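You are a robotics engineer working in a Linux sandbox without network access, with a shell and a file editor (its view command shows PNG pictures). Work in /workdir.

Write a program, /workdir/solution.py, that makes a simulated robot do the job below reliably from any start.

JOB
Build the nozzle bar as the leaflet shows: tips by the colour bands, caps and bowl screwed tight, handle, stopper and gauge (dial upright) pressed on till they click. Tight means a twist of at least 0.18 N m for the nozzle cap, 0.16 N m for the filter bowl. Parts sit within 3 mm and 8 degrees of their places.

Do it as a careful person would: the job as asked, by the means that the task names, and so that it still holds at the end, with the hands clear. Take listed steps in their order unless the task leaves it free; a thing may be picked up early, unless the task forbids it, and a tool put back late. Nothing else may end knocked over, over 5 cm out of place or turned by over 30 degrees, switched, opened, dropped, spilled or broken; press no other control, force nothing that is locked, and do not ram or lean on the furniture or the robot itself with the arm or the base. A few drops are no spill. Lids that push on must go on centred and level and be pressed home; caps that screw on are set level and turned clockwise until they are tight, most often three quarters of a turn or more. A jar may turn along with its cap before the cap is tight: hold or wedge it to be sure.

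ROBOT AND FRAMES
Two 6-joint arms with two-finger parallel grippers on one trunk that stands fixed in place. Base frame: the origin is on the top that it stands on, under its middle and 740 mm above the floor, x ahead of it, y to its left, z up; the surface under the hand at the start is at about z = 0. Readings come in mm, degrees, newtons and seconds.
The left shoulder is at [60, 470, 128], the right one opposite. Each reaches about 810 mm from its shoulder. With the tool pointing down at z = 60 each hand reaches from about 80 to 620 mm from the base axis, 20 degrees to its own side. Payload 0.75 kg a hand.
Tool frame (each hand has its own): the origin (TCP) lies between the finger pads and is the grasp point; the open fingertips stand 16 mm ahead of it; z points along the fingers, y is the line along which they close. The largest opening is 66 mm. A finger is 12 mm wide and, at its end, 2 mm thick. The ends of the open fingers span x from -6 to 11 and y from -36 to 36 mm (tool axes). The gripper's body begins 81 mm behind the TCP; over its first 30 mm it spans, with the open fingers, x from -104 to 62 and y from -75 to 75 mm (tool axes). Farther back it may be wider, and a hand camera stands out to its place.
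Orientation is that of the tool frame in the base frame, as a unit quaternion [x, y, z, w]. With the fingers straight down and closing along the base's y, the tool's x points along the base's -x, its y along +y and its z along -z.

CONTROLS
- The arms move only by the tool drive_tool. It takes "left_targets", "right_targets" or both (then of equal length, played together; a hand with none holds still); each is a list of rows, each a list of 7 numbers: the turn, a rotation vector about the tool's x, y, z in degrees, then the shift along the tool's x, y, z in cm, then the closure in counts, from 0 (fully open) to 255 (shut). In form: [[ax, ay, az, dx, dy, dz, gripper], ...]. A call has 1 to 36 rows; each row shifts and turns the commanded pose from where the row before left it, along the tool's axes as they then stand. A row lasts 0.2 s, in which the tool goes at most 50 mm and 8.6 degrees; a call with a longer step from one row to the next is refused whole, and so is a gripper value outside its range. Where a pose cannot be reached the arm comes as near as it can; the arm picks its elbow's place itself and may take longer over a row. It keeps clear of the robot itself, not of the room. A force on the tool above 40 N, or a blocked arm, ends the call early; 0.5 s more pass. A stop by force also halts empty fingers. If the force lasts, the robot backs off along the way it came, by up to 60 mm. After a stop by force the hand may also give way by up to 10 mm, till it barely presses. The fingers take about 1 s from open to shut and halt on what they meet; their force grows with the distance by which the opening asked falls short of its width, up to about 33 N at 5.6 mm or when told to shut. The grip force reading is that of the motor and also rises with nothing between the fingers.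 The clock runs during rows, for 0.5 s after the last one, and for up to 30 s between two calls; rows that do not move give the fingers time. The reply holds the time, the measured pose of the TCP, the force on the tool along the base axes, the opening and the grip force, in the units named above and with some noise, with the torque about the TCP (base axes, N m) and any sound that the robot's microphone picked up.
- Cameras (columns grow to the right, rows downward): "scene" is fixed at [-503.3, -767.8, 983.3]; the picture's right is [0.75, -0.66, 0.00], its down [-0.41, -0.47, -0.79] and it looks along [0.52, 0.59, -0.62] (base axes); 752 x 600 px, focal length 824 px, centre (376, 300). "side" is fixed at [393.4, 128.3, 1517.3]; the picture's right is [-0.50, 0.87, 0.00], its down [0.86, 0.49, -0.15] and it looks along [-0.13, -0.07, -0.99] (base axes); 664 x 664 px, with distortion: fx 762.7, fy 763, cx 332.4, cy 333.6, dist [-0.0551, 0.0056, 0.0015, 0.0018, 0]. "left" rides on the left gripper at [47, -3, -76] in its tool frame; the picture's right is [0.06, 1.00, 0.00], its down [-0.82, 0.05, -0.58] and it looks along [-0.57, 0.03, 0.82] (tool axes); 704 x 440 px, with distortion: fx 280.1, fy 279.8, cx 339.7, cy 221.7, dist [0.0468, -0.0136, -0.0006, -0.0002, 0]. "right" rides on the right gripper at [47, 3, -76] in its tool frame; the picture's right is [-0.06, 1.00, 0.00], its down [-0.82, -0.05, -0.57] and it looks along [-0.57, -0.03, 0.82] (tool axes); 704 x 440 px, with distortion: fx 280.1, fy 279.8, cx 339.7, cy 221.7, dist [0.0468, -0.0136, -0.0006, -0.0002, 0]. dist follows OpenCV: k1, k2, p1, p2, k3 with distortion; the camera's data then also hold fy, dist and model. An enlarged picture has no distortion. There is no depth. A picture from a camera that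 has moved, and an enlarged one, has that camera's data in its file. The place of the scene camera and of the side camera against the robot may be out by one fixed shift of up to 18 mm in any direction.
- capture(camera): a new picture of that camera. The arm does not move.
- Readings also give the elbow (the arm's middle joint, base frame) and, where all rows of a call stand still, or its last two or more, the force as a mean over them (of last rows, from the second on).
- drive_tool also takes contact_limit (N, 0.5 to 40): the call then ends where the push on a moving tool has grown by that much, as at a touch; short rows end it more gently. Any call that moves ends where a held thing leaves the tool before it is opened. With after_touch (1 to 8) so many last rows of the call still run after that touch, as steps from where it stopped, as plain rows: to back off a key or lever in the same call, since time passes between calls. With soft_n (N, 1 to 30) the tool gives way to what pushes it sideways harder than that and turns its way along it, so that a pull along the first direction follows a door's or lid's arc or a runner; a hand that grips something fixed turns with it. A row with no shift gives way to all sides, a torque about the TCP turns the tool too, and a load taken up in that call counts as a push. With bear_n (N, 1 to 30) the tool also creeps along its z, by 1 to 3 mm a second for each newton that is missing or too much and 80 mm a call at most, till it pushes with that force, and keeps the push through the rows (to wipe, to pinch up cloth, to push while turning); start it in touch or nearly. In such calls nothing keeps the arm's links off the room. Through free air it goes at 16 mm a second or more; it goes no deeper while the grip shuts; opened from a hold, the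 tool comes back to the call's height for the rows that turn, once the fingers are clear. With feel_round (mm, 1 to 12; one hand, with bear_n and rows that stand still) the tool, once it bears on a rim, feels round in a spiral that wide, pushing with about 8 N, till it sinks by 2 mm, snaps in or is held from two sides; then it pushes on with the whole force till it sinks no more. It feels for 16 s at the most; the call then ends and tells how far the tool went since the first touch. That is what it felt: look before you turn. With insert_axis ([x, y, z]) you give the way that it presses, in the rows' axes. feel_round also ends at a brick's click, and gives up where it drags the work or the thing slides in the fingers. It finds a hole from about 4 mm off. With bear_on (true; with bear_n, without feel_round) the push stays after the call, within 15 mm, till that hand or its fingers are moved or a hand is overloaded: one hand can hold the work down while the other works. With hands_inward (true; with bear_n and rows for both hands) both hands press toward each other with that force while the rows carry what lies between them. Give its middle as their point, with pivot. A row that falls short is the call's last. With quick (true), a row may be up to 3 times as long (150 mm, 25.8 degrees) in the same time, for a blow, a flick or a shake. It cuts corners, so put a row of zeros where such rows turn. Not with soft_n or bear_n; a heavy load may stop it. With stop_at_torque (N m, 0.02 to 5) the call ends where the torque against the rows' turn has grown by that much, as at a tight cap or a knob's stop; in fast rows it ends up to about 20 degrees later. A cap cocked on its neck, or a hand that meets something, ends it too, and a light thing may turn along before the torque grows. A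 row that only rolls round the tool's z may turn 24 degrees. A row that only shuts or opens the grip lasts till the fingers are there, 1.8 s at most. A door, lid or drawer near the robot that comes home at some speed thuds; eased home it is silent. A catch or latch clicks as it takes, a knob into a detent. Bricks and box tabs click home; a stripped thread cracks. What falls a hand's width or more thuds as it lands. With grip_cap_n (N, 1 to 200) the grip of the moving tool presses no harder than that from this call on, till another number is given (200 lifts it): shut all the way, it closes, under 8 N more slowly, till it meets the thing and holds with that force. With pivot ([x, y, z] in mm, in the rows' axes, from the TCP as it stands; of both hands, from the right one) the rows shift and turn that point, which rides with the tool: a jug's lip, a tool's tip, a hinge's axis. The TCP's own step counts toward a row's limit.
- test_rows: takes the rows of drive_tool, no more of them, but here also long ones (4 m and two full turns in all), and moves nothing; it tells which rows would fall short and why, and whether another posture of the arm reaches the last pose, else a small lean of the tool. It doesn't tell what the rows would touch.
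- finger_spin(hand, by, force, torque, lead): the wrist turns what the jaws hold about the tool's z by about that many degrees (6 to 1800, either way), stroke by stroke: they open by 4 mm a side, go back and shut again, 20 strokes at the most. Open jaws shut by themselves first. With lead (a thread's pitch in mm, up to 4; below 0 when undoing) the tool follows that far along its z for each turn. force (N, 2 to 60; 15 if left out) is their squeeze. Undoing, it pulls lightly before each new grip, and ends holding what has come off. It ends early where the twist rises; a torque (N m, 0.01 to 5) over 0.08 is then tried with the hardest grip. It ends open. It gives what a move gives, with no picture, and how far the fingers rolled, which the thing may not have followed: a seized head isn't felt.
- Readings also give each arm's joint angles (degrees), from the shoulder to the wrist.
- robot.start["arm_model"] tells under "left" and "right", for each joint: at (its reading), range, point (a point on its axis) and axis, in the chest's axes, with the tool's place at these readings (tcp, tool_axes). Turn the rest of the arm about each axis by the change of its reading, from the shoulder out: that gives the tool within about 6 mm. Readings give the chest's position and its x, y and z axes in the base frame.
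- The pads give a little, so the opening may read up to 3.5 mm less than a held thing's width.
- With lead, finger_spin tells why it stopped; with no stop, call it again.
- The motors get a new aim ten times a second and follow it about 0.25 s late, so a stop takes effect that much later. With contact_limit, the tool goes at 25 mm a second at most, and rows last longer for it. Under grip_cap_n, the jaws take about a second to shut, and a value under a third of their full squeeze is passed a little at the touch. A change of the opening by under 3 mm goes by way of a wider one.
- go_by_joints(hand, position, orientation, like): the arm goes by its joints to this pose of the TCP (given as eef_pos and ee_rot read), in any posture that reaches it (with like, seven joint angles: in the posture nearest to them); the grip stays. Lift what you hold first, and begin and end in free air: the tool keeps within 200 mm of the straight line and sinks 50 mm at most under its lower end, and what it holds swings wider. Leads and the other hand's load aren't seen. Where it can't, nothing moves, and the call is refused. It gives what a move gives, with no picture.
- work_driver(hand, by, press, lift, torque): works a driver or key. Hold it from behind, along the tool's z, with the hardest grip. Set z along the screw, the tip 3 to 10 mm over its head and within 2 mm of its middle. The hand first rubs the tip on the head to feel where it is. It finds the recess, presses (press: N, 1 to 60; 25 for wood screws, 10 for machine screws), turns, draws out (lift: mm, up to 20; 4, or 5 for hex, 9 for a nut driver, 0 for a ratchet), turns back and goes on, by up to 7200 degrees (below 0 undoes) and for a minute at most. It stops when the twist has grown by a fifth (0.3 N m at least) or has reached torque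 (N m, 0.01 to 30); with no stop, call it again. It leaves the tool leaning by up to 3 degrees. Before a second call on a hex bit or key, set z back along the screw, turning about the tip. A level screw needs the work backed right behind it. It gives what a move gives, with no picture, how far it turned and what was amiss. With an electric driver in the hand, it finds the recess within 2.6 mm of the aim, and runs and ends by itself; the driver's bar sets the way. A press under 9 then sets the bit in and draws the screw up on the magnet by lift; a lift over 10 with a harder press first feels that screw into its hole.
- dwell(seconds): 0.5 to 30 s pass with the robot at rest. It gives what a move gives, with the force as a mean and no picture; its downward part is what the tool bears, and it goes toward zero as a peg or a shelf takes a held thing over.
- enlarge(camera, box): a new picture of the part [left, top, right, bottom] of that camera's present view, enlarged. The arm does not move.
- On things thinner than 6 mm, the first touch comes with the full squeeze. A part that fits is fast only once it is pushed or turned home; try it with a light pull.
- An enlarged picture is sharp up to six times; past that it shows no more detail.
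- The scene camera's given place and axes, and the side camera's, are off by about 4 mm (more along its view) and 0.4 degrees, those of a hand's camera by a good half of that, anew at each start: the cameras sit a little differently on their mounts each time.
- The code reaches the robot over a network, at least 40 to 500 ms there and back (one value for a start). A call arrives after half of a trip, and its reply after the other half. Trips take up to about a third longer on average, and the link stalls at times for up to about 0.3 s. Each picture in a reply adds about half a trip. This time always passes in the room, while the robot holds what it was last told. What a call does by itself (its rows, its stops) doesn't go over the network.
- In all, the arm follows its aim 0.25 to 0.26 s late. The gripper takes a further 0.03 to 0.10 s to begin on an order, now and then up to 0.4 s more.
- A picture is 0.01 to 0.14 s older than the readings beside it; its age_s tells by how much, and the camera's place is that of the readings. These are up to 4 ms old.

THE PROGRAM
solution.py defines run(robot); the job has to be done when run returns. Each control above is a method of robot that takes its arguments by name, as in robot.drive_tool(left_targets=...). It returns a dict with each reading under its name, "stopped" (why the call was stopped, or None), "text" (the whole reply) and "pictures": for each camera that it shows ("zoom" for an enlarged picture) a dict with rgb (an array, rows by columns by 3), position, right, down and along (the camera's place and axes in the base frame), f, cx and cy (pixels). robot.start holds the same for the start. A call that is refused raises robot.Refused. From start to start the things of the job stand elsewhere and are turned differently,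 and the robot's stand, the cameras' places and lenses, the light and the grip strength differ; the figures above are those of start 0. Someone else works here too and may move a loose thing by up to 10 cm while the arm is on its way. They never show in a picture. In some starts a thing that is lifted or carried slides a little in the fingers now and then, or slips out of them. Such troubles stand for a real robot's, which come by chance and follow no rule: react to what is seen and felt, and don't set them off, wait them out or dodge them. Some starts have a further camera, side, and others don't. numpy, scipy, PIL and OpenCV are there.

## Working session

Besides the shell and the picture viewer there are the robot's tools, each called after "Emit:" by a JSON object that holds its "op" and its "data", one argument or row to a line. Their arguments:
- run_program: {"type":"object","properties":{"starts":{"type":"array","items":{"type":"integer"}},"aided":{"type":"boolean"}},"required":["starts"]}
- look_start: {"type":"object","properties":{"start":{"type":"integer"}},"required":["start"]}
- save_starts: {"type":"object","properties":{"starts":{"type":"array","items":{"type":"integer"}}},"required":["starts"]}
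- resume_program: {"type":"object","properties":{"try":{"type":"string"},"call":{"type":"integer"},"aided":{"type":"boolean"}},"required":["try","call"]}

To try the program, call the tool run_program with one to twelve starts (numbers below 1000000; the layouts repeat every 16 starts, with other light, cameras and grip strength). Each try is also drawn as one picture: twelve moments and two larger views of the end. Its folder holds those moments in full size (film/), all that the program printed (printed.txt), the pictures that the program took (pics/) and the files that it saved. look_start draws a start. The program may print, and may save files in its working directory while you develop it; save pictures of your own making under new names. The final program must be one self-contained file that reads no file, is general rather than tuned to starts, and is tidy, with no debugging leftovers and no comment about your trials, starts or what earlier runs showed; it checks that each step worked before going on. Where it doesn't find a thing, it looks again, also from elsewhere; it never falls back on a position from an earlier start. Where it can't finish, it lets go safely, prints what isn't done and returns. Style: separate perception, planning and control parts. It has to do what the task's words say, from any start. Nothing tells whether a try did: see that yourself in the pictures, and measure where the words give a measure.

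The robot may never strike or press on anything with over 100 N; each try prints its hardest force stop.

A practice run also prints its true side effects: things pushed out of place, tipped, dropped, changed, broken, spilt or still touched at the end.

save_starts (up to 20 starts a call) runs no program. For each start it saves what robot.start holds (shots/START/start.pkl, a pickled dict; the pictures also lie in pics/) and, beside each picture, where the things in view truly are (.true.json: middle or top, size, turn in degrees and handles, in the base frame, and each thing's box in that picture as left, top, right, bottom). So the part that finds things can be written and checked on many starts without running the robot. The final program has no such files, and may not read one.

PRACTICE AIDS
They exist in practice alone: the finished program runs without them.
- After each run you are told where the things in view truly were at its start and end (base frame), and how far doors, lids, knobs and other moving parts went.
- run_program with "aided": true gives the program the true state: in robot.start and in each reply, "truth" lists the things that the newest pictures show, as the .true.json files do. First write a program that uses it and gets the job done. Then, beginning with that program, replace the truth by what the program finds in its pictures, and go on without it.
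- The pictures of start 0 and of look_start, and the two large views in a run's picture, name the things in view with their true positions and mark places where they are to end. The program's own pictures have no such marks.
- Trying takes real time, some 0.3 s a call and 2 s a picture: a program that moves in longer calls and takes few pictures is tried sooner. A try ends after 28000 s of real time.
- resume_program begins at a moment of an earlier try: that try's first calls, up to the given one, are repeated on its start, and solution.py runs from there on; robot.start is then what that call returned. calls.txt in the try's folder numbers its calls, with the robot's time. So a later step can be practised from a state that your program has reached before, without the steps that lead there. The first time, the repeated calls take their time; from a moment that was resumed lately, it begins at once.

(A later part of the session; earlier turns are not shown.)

View /workdir/pics/m_scene.png

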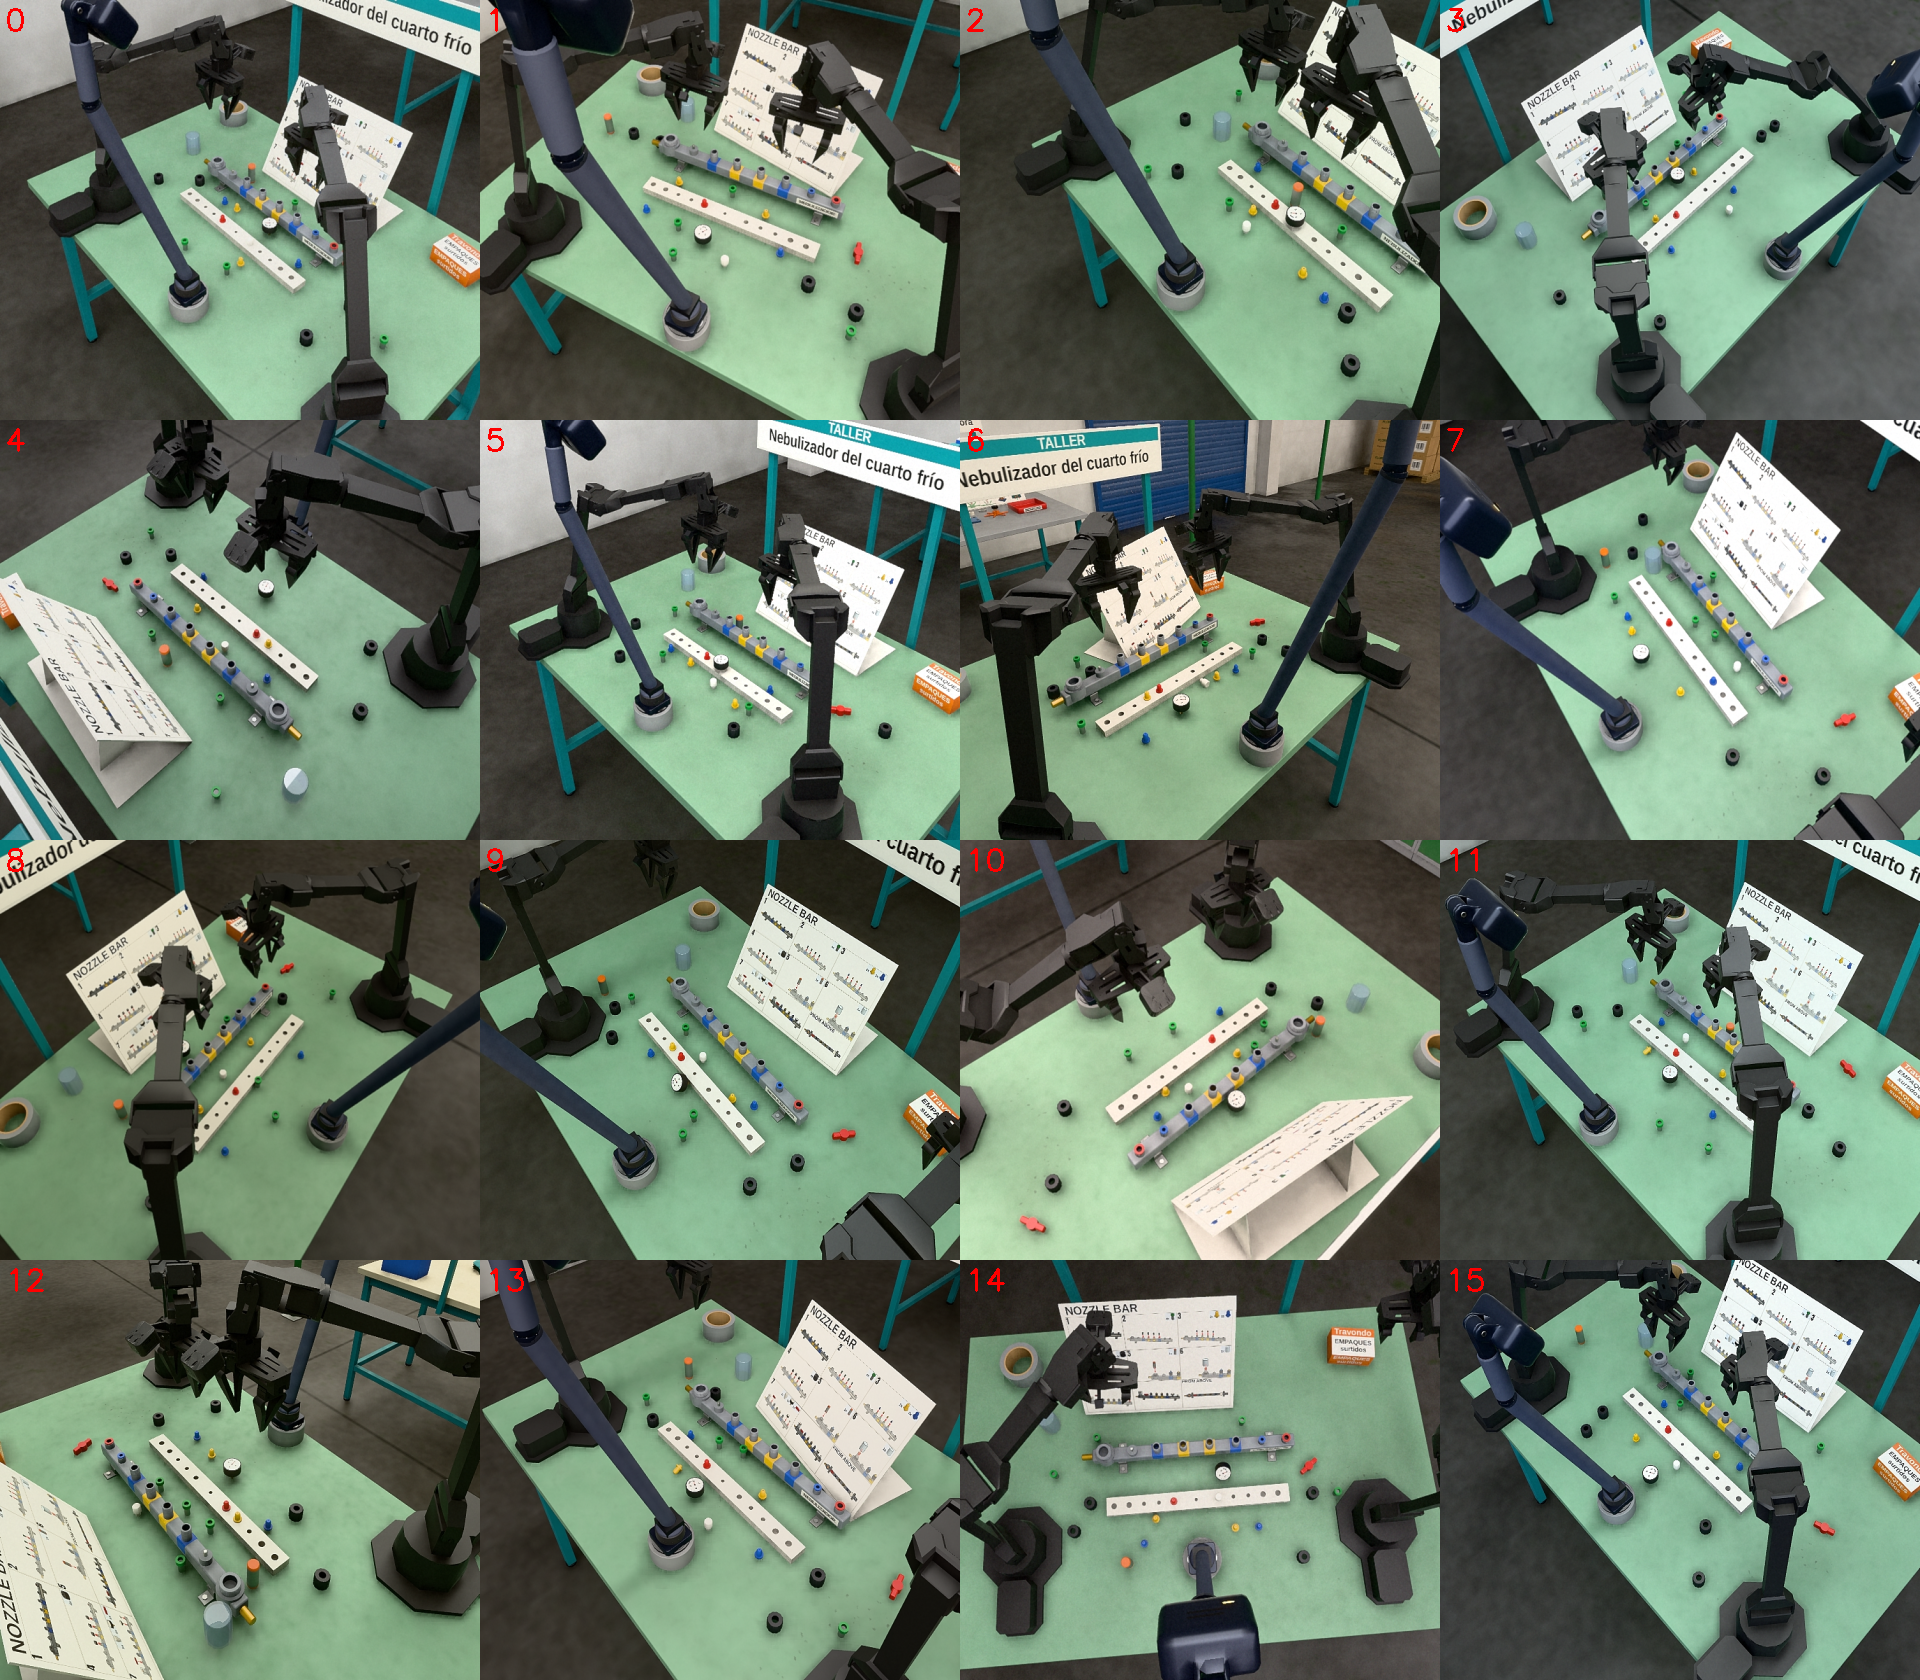

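View /workdir/pics/m_side.png

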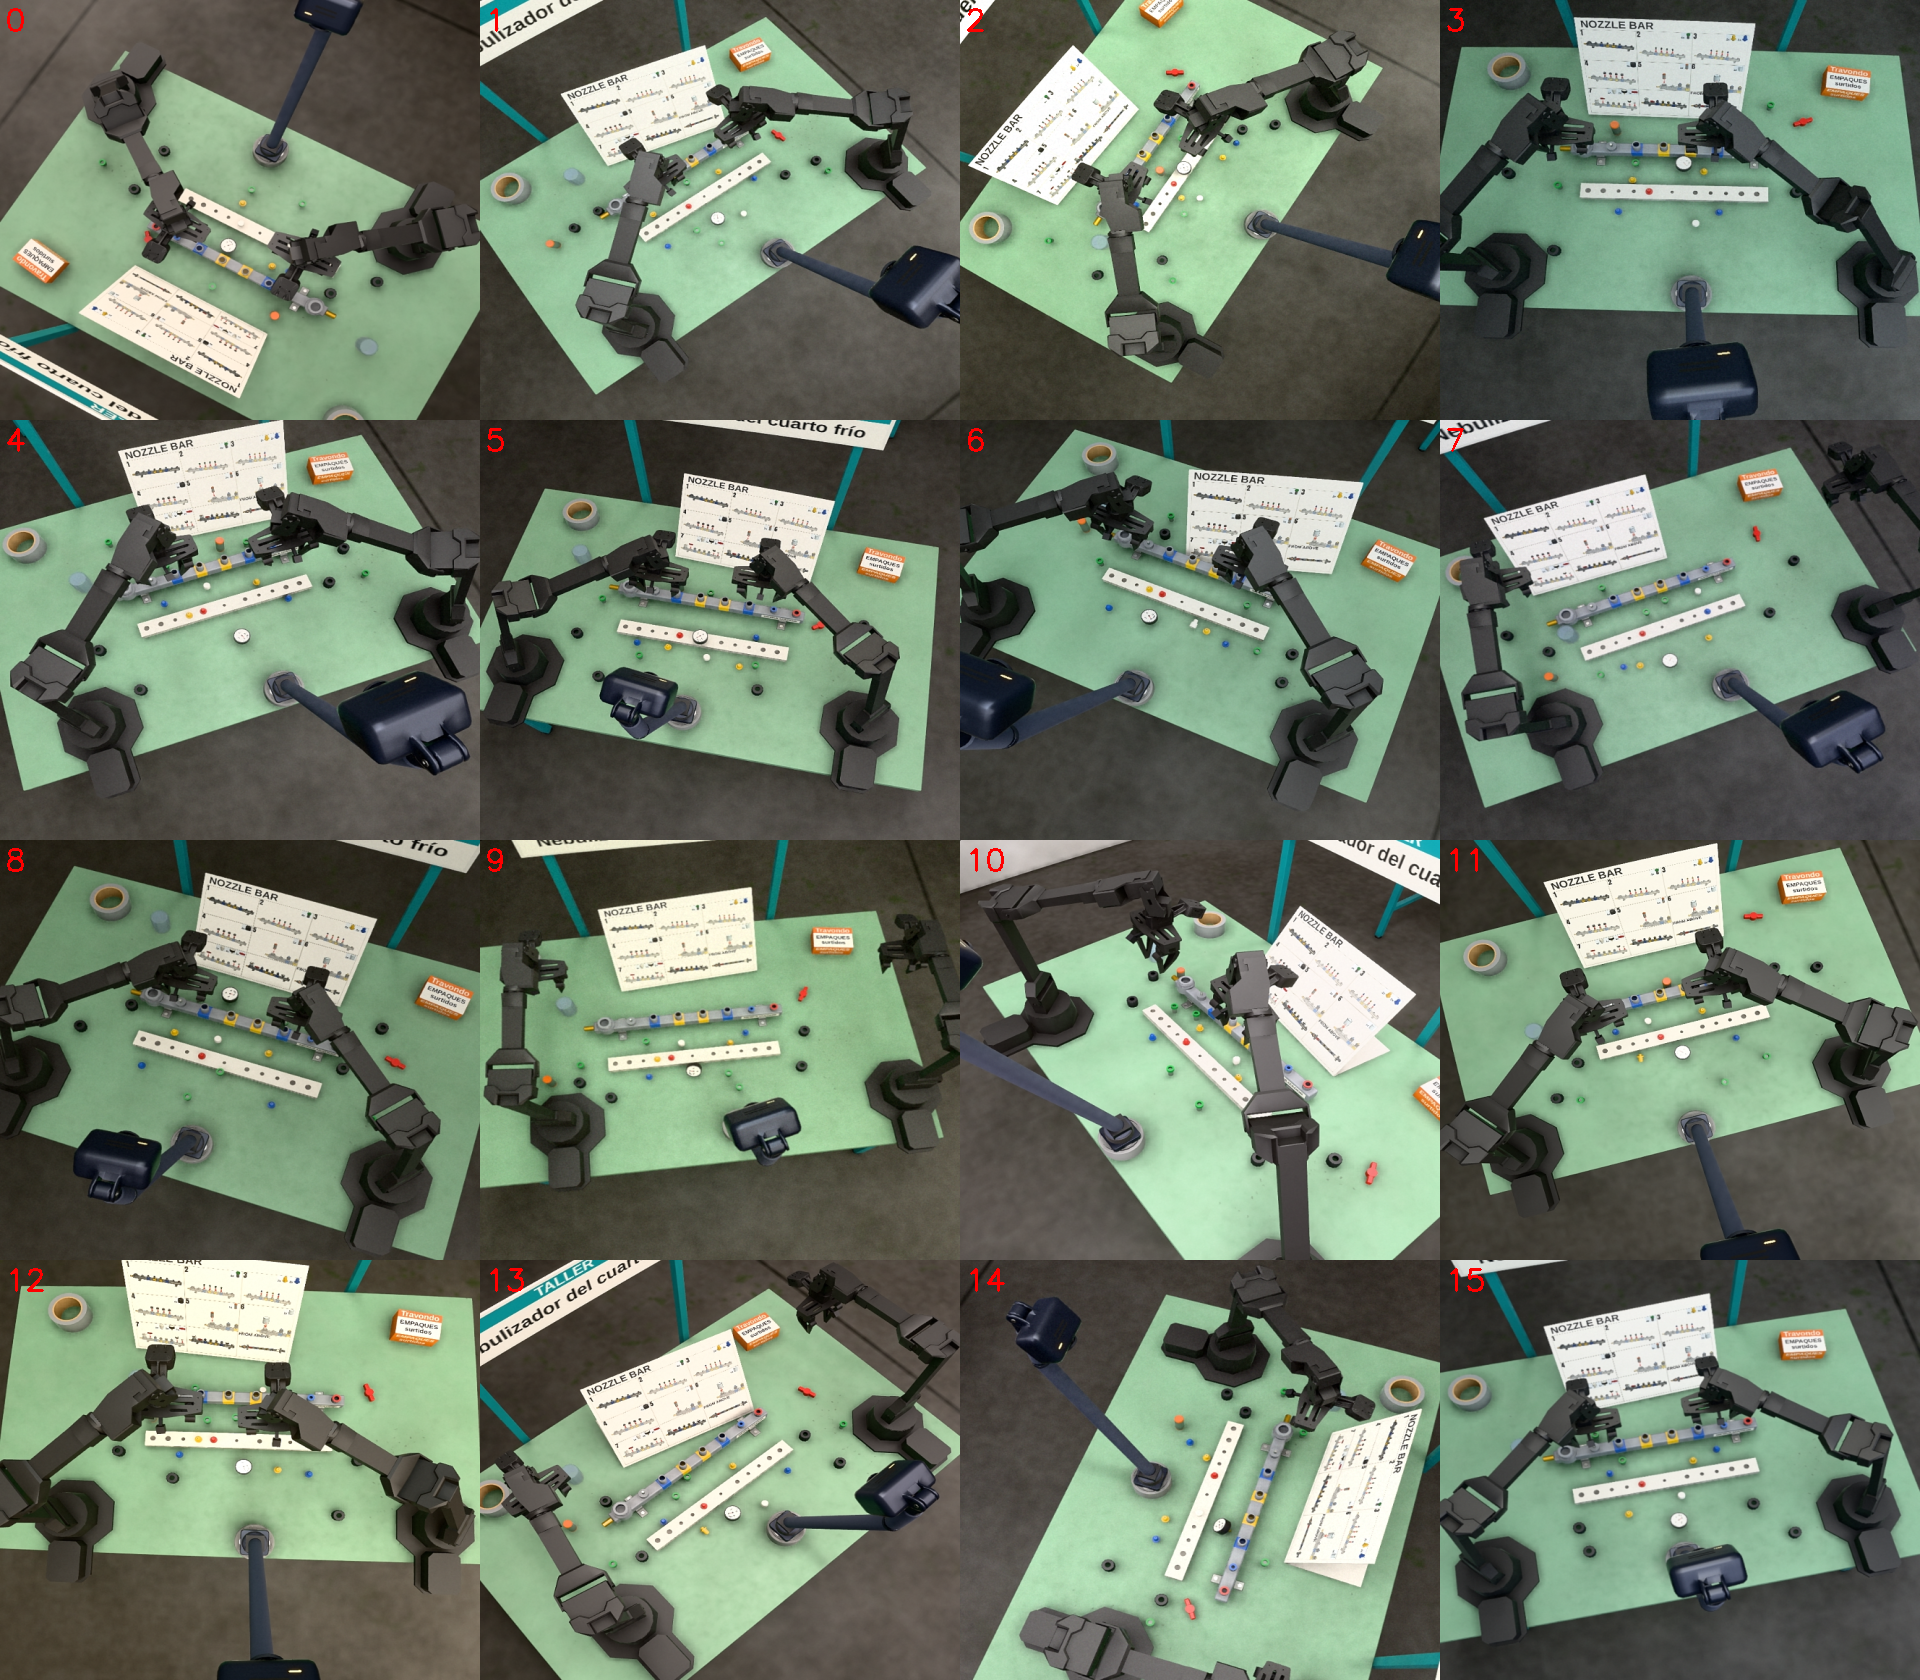

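```bash
cd /workdir; cat > solution.py <<'E'
import numpy as np
def run(robot):
    for cam,box in (("scene",[380,50,670,340]),("scene",[400,60,520,170]),("scene",[470,100,590,210]),("scene",[540,140,660,250]),("scene",[390,120,510,230]),("scene",[450,160,570,270]),("scene",[510,200,630,310]),("scene",[380,160,500,270]),("scene",[440,210,560,320]),
                    ("scene",[270,180,390,300]),("scene",[330,250,450,370]),("scene",[410,320,530,440]),("scene",[240,270,370,390])):
        r=robot.enlarge(camera=cam,box=box)
        print(r["text"][-300:], r["pictures"]["zoom"]["rgb"].shape, {k:v for k,v in r["pictures"]["zoom"].items() if k!="rgb"})
    print(robot.start.get("truth"))
    print(dir(robot))
E
```

```text
(no output)
```

Emit:
{"op": "run_program", "data": {
  "starts": [9],
  "aided": true
}}

```text
start 9: the program ran to its end; ended at 2 s after 13 calls; force stops 0; side effects: none; picture: runs/003_start9/film.png
truly, at the start (base frame, mm): strainer middle [308.0, 232.0, 16.0], turned 56.0 degrees; strainer middle [249.0, 422.0, 16.0], turned -112.0 degrees; strainer middle [123.0, -13.0, 16.0], turned 161.0 degrees; strainer middle [172.0, 11.0, 16.0], turned -101.0 degrees; blue nozzle tip middle [192.0, 234.0, 13.0], turned 73.0 degrees; blue nozzle tip middle [311.0, -57.0, 13.0], turned -25.0 degrees; yellow nozzle tip middle [245.0, 205.0, 25.0], turned -90.0 degrees; yellow nozzle tip middle [280.0, -8.0, 13.0], turned -123.0 degrees; filter screen middle [204.0, 510.0, 29.0], turned -174.0 degrees; nozzle cap middle [135.0, 344.0, 12.0], turned 21.0 degrees; nozzle cap middle [195.0, 429.0, 12.0], turned -12.0 degrees; nozzle cap middle [294.0, -227.0, 12.0], turned -50.0 degrees; nozzle cap middle [174.0, -198.0, 12.0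], turned 82.0 degrees; filter bowl middle [460.0, 456.0, 30.0], turned -69.0 degrees; valve handle middle [431.0, -249.0, 8.0], turned 149.0 degrees; pressure gauge middle [205.0, 104.0, 15.0], turned -132.0 degrees
truly, at the end (base frame, mm): strainer middle [308.0, 232.0, 16.0], turned 56.0 degrees; strainer middle [249.0, 422.0, 16.0], turned -112.0 degrees; strainer middle [123.0, -13.0, 16.0], turned 161.0 degrees; strainer middle [172.0, 11.0, 16.0], turned -101.0 degrees; blue nozzle tip middle [192.0, 234.0, 13.0], turned 73.0 degrees; blue nozzle tip middle [311.0, -57.0, 13.0], turned -25.0 degrees; yellow nozzle tip middle [245.0, 205.0, 25.0], turned -90.0 degrees; yellow nozzle tip middle [280.0, -8.0, 13.0], turned -123.0 degrees; filter screen middle [204.0, 510.0, 29.0], turned -174.0 degrees; nozzle cap middle [135.0, 344.0, 12.0], turned 21.0 degrees; nozzle cap middle [195.0, 429.0, 12.0], turned -12.0 degrees; nozzle cap middle [294.0, -227.0, 12.0], turned -50.0 degrees; nozzle cap middle [174.0, -198.0, 12.0], turned 82.0 degrees; filter bowl middle [460.0, 456.0, 30.0], turned -69.0 degrees; valve handle middle [431.0, -249.0, 8.0], turned 149.0 degrees; pressure gauge middle [205.0, 104.0, 15.0], turned -132.0 degrees
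[249.0, 422.0, 16.0], 'size': [20.0, 20.0, 32.0], 'yaw': -112.0, 'tilt': 0, 'foot_top_z': [0.0, 32.0]}, {'name': 'strainer', 'centre': [123.0, -13.0, 16.0], 'size': [20.0, 20.0, 32.0], 'yaw': 161.0, 'tilt': 0, 'foot_top_z': [0.0, 32.0]}, {'name': 'strainer', 'centre': [172.0, 11.0, 16.0], 'size': [20.0, 20.0, 32.0], 'yaw': -101.0, 'tilt': 0, 'foot_top_z': [0.0, 32.0]}, {'name': 'blue nozzle tip', 'centre': [192.0, 234.0, 13.0], 'size': [20.0, 20.0, 25.0], 'yaw': 73.0, 'tilt': 0, 'foot_top_z': [0.0, 25.0]}, {'name': 'blue nozzle tip', 'centre': [311.0, -57.0, 13.0], 'size': [20.0, 20.0, 25.0], 'yaw': -25.0, 'tilt': 0, 'foot_top_z': [0.0, 25.0]}, {'name': 'yellow nozzle tip', 'centre': [245.0, 205.0, 25.0], 'size': [20.0, 20.0, 25.0], 'yaw': -90.0, 'tilt': 0, 'foot_top_z': [12.0, 37.0]}, {'name': 'yellow nozzle tip', 'centre': [280.0, -8.0, 13.0], 'size': [20.0, 20.0, 25.0], 'yaw': -123.0, 'tilt': 0, 'foot_top_z': [0.0, 25.0]}, {'name': 'filter screen', 'centre': [204.0, 510.0, 29.0], 'size': [24.0, 24.0, 58.0], 'yaw': -174.0, 'tilt': 0, 'foot_top_z': [0.0, 58.0]}, {'name': 'nozzle cap', 'centre': [135.0, 344.0, 12.0], 'size': [32.0, 32.0, 24.0], 'yaw': 21.0, 'tilt': 0, 'foot_top_z': [0.0, 24.0]}, {'name': 'nozzle cap', 'centre': [195.0, 429.0, 12.0], 'size': [32.0, 32.0, 24.0], 'yaw': -12.0, 'tilt': 0, 'foot_top_z': [0.0, 24.0]}, {'name': 'nozzle cap', 'centre': [294.0, -227.0, 12.0], 'size': [32.0, 32.0, 24.0], 'yaw': -50.0, 'tilt': 0, 'foot_top_z': [0.0, 24.0]}, {'name': 'nozzle cap', 'centre': [174.0, -198.0, 12.0], 'size': [32.0, 32.0, 24.0], 'yaw': 82.0, 'tilt': 0, 'foot_top_z': [0.0, 24.0]}, {'name': 'filter bowl', 'centre': [460.0, 456.0, 30.0], 'size': [50.0, 50.0, 60.0], 'yaw': -69.0, 'tilt': 0, 'foot_top_z': [0.0, 61.0]}, {'name': 'valve handle', 'centre': [431.0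, -249.0, 8.0], 'size': [56.0, 22.0, 16.0], 'yaw': 149.0, 'tilt': 0, 'foot_top_z': [0.0, 16.0]}, {'name': 'pressure gauge', 'centre': [205.0, 104.0, 15.0], 'size': [44.0, 44.0, 40.0], 'yaw': -132.0, 'tilt': 50, 'foot_top_z': [-22.0, 52.0]}]
['Refused', '__class__', '__delattr__', '__dict__', '__dir__', '__doc__', '__eq__', '__firstlineno__', '__format__', '__ge__', '__getattr__', '__getattribute__', '__getstate__', '__gt__', '__hash__', '__init__', '__init_subclass__', '__le__', '__lt__', '__module__', '__ne__', '__new__', '__reduce__', '__reduce_ex__', '__repr__', '__setattr__', '__sizeof__', '__static_attributes__', '__str__', '__subclasshook__', '__weakref__', '_answer', '_n', 'start']
```

```bash
cd /workdir; ls runs/003_start9 runs/003_start9/pics; head -c 2500 runs/003_start9/printed.txt; cat runs/003_start9/calls.txt
```

```text
runs/003_start9:
calls.txt
film
film.png
pics
printed.txt
solution.py

runs/003_start9/pics:
000_left.json
000_left.png
000_right.json
000_right.png
000_scene.json
000_scene.png
000_side.json
000_side.png
001_zoom.json
001_zoom.png
002_zoom.json
002_zoom.png
003_zoom.json
003_zoom.png
004_zoom.json
004_zoom.png
005_zoom.json
005_zoom.png
006_zoom.json
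006_zoom.png
007_zoom.json
007_zoom.png
008_zoom.json
008_zoom.png
009_zoom.json
009_zoom.png
010_zoom.json
010_zoom.png
011_zoom.json
011_zoom.png
012_zoom.json
012_zoom.png
013_zoom.json
013_zoom.png
2.07 times; it has an f, cx and cy of its own (600, 752, 3) {'position': array([-153. , -483.3,  963.1]), 'right': array([ 0.7818, -0.6235,  0.    ]), 'down': array([-0.4852, -0.6084, -0.628 ]), 'along': array([ 0.3916,  0.491 , -0.7782]), 'f': 1470.5, 'cx': 67.7, 'cy': 517.2, 'age_s': 0.097}
5.45 times; it has an f, cx and cy of its own (600, 752, 3) {'position': array([-153. , -483.3,  963.1]), 'right': array([ 0.7818, -0.6235,  0.    ]), 'down': array([-0.4852, -0.6084, -0.628 ]), 'along': array([ 0.3916,  0.491 , -0.7782]), 'f': 3876.7, 'cx': -82.2, 'cy': 1309.1, 'age_s': 0.037}
5.45 times; it has an f, cx and cy of its own (600, 752, 3) {'position': array([-153. , -483.3,  963.1]), 'right': array([ 0.7818, -0.6235,  0.    ]), 'down': array([-0.4852, -0.6084, -0.628 ]), 'along': array([ 0.3916,  0.491 , -0.7782]), 'f': 3876.7, 'cx': -464.0, 'cy': 1090.9, 'age_s': 0.1}
5.45 times; it has an f, cx and cy of its own (600, 752, 3) {'position': array([-153. , -483.3,  963.1]), 'right': array([ 0.7818, -0.6235,  0.    ]), 'down': array([-0.4852, -0.6084, -0.628 ]), 'along': array([ 0.3916,  0.491 , -0.7782]), 'f': 3876.7, 'cx': -845.8, 'cy': 872.7, 'age_s': 0.07}
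5.45 times; it has an f, cx and cy of its own (600, 752, 3) {'position': array([-153. , -483.3,  963.1]), 'right': array([ 0.7818, -0.6235,  0.    ]), 'down': array([-0.4852, -0.6084, -0.628 ]), 'along': array([ 0.3916,  0.491 , -0.7782]), 'f': 3876.7, 'cx': -27.6, 'cy': 981.8, 'age_s': 0.077}
5.45 times; it has an f, cx and cy of its own (600, 752, 3) {'position': array([-153. , -483.3,  963.1]), 'right': array([ 0.7818, -0.6235,  0.    ]), 'down': array([-0.4852, -0.6084, -0.628 ]), 'along': array([ 0.3916,  0.491 , -0.7782]), 'f': 3876.7, 'cx': -354.9, 'cy': 763.6, 'age_s': 0.073}
5.45 times; it has an f, cx and cy of its own (600, 752, 3) {'position': array([-153. , -483.3,  963.1]), 'right': array([ 0.7818, -0.6235,  0.    ]), 'down': array([-0.4852, -0.6084, -0.628 ]), 'along': array([ 0.3916,  0.491 , -0.7782]), 'f': 3876.7, 'cx': -682.2, 'cy': 545.5, 'age_s': 0.067}
5.45 times; it has an f, cx and cy of its own (600, 752, 3) {'position': array([-153. , -483.3,  963.1]), 'right': array([ 0.7818, -0.6235,  0.    ]), 'down': array([-0.4852, -0.6084, -0.628 ]), 'along': array([ 0.3916,  0.491 , -0.7782]), 'f': 3876.7, 'cx': 26.9, 'cy': 763.6, 'age_s': 0.063}
5.45 times; it has an f, cx and cy of its own (600, 752, 3) {'position': array([-153. , -483.3,  963.1]), 'right': array([ 0.7818, -0.6235,1 0.1 s enlarge
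2 0.2 s enlarge
3 0.4 s enlarge
4 0.5 s enlarge
5 0.7 s enlarge
6 0.8 s enlarge
7 1.1 s enlarge
8 1.2 s enlarge
9 1.3 s enlarge
10 1.5 s enlarge
11 1.6 s enlarge
12 1.8 s enlarge
13 1.9 s enlarge
```

View /workdir/runs/003_start9/film.png

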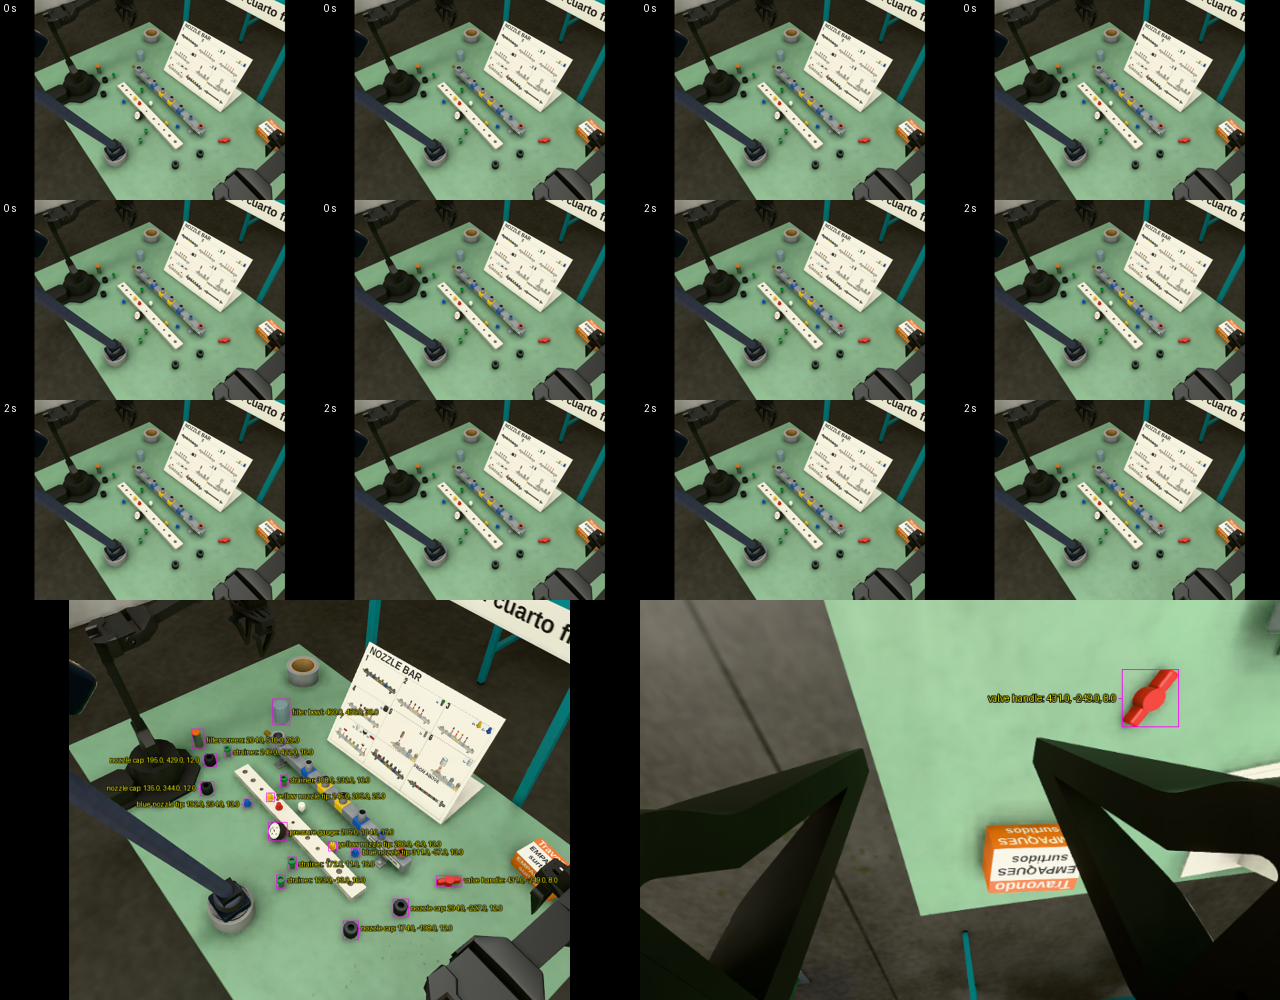

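```bash
cd /workdir; python3 -c "
import cv2,numpy as np
L=[cv2.imread(f'runs/003_start9/pics/{i:03d}_zoom.png') for i in range(1,14)]
cv2.imwrite('pics/a.png',np.vstack([np.hstack(L[1:3]),np.hstack(L[3:5])]))
cv2.imwrite('pics/b.png',np.vstack([np.hstack(L[5:7]),np.hstack(L[7:9])]))
cv2.imwrite('pics/c.png',np.vstack([np.hstack(L[9:11]),np.hstack(L[11:13])]))
"
```

```text
(no output)
```

View /workdir/pics/a.png

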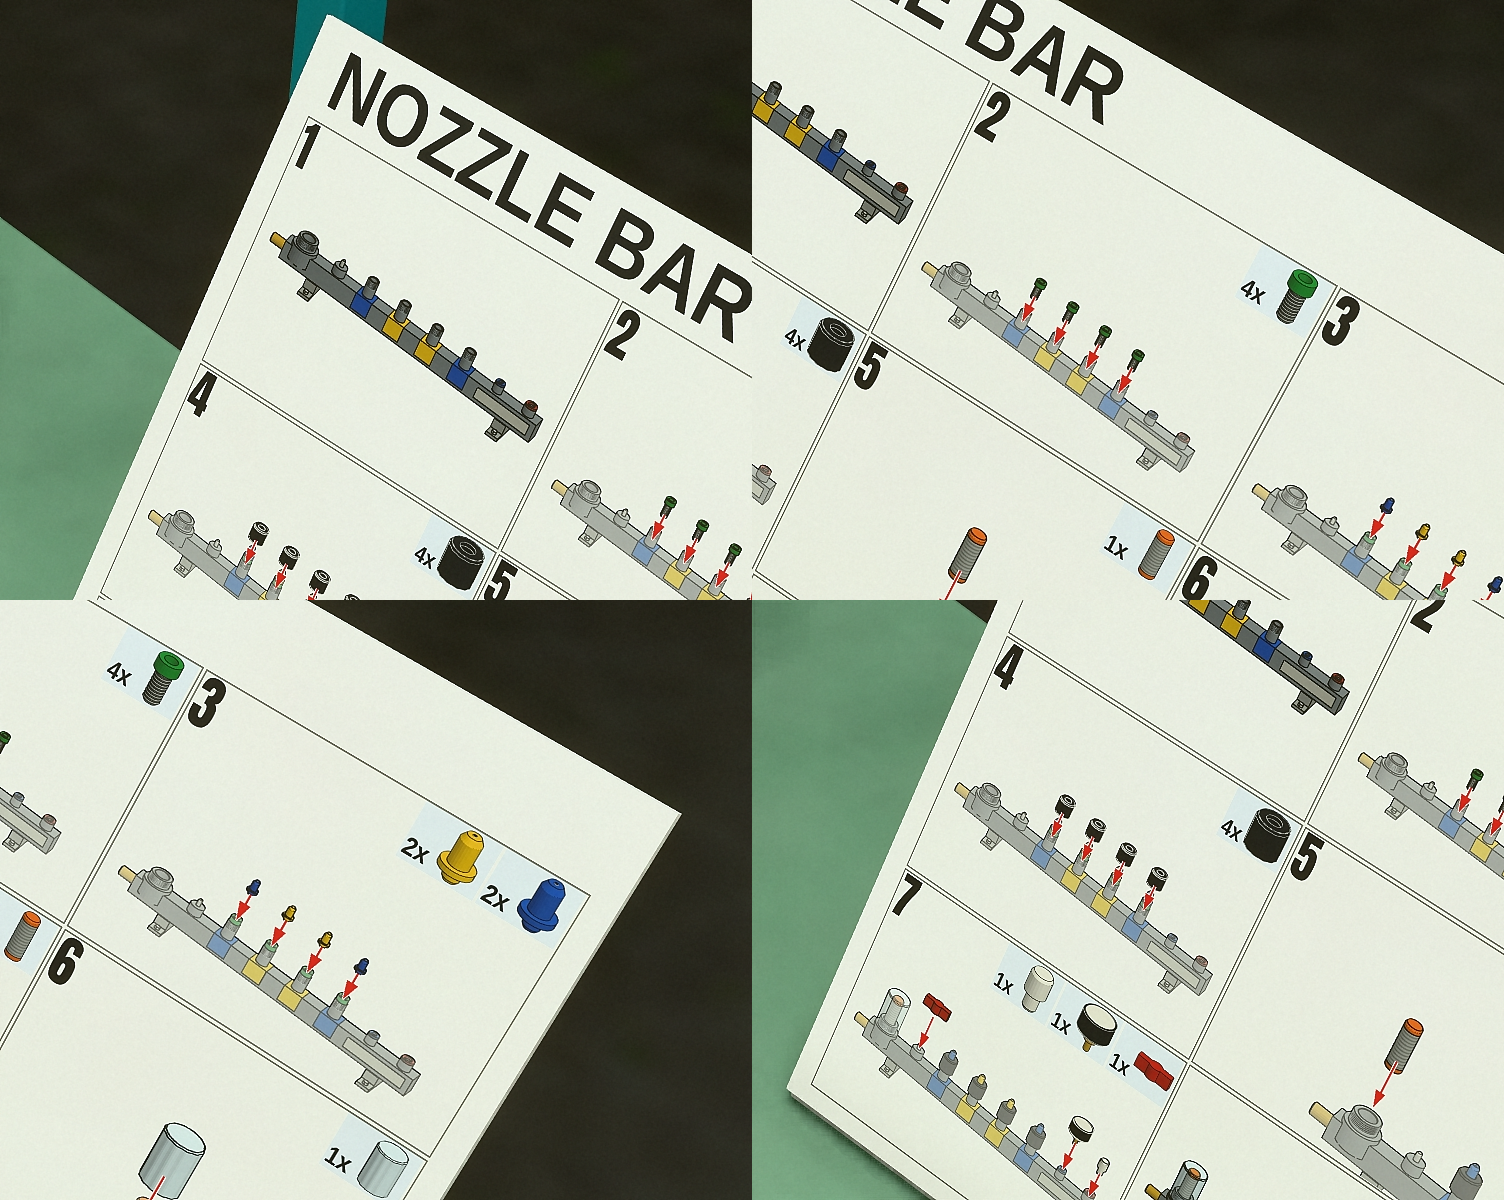

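View /workdir/pics/b.png

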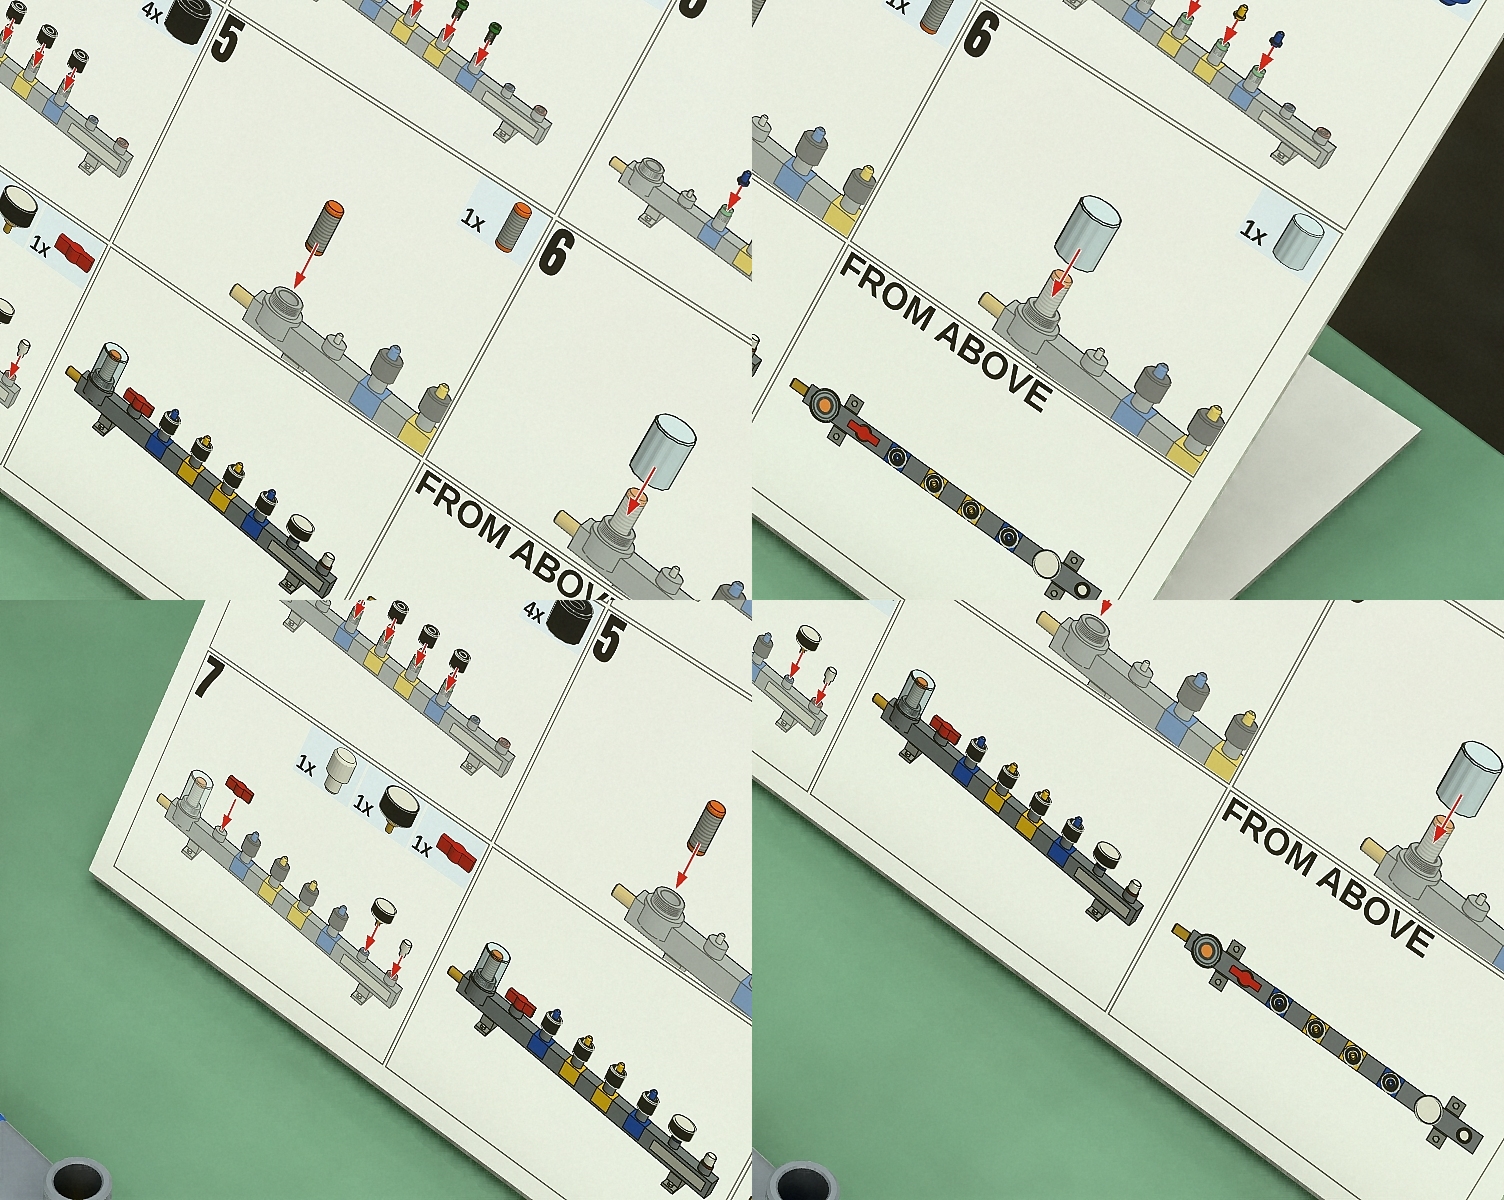

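View /workdir/pics/c.png

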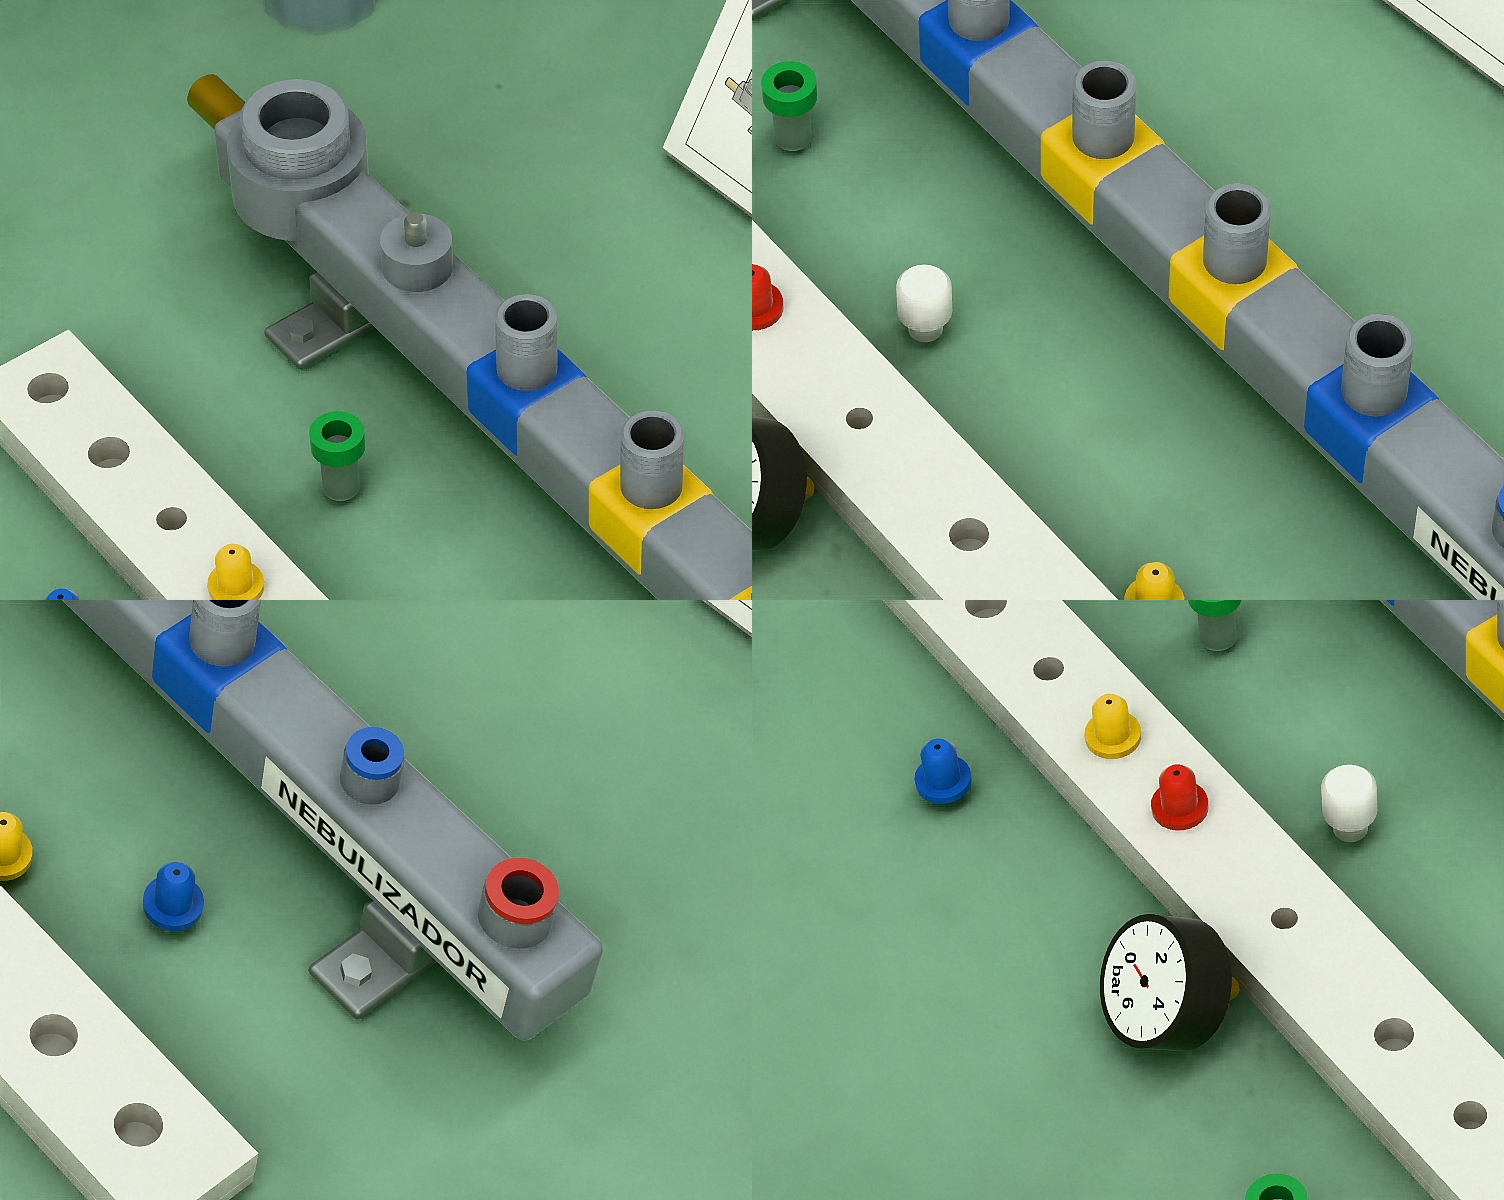

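```bash
cd /workdir; cat > solution.py <<'E'
import numpy as np, time, os, sys, pickle
from scipy.spatial.transform import Rotation as Rot
def run(robot):
    print(os.getcwd(), os.path.exists('/workdir/shots'), os.cpu_count())
    s=robot.start
    p=np.array(s['right_eef_pos']); R=Rot.from_quat(s['right_ee_rot']).as_matrix()
    def go(p1,R1,g=0,step=40,**kw):
        nonlocal p,R
        rv=Rot.from_matrix(R.T@R1).as_rotvec()
        n=int(max(1,np.ceil(np.linalg.norm(p1-p)/step),np.ceil(np.degrees(np.linalg.norm(rv))/8)))
        rows=[];d=(p1-p)/n
        for i in range(n):
            rows.append(list(np.degrees(rv/n))+list(R.T@d/10)+[g])
            R=R@Rot.from_rotvec(rv/n).as_matrix()
        p=np.array(p1,float)
        t=time.time()
        r=robot.drive_tool(right_targets=[[float(x) for x in w] for w in rows],**kw)
        print('real %.2f'%(time.time()-t),'t',r['time_s'],'cmd',p,'read',r['right_eef_pos'],np.degrees(Rot.from_matrix(R.T@Rot.from_quat(r['right_ee_rot']).as_matrix()).as_rotvec()).round(2),'F',r['right_contact_force'],list(r['pictures']))
        return r
    D=np.diag([-1.,1,-1])
    r=go(np.array([380,-100,200.]),D); print(r['text']); print(r.keys())
    for k in range(3): go(p,D)
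    for k in range(6): go(p+[1,0,0],D)
    for k in range(6): go(p+[-1,0,0],D)
    for k in range(6): go(p+[0,1,0],D)
    for k in range(6): go(p+[0,-1,0],D)
    for k in range(6): go(p+[0,0,-1],D)
    for k in range(6): go(p+[0,0,1],D)
    t=time.time(); r=robot.capture(camera='right'); print(time.time()-t, r['text'], r.keys())
    t=time.time(); r=robot.enlarge(camera='right',box=[252,120,452,245]); print(time.time()-t, r['text'])
    t=time.time(); r=robot.dwell(seconds=2); print(time.time()-t, r['text'])
    t=time.time(); r=robot.test_rows(right_targets=[[0,0,0,-50,0,0,0]]); print(time.time()-t, r)
E
```

```text
(no output)
```

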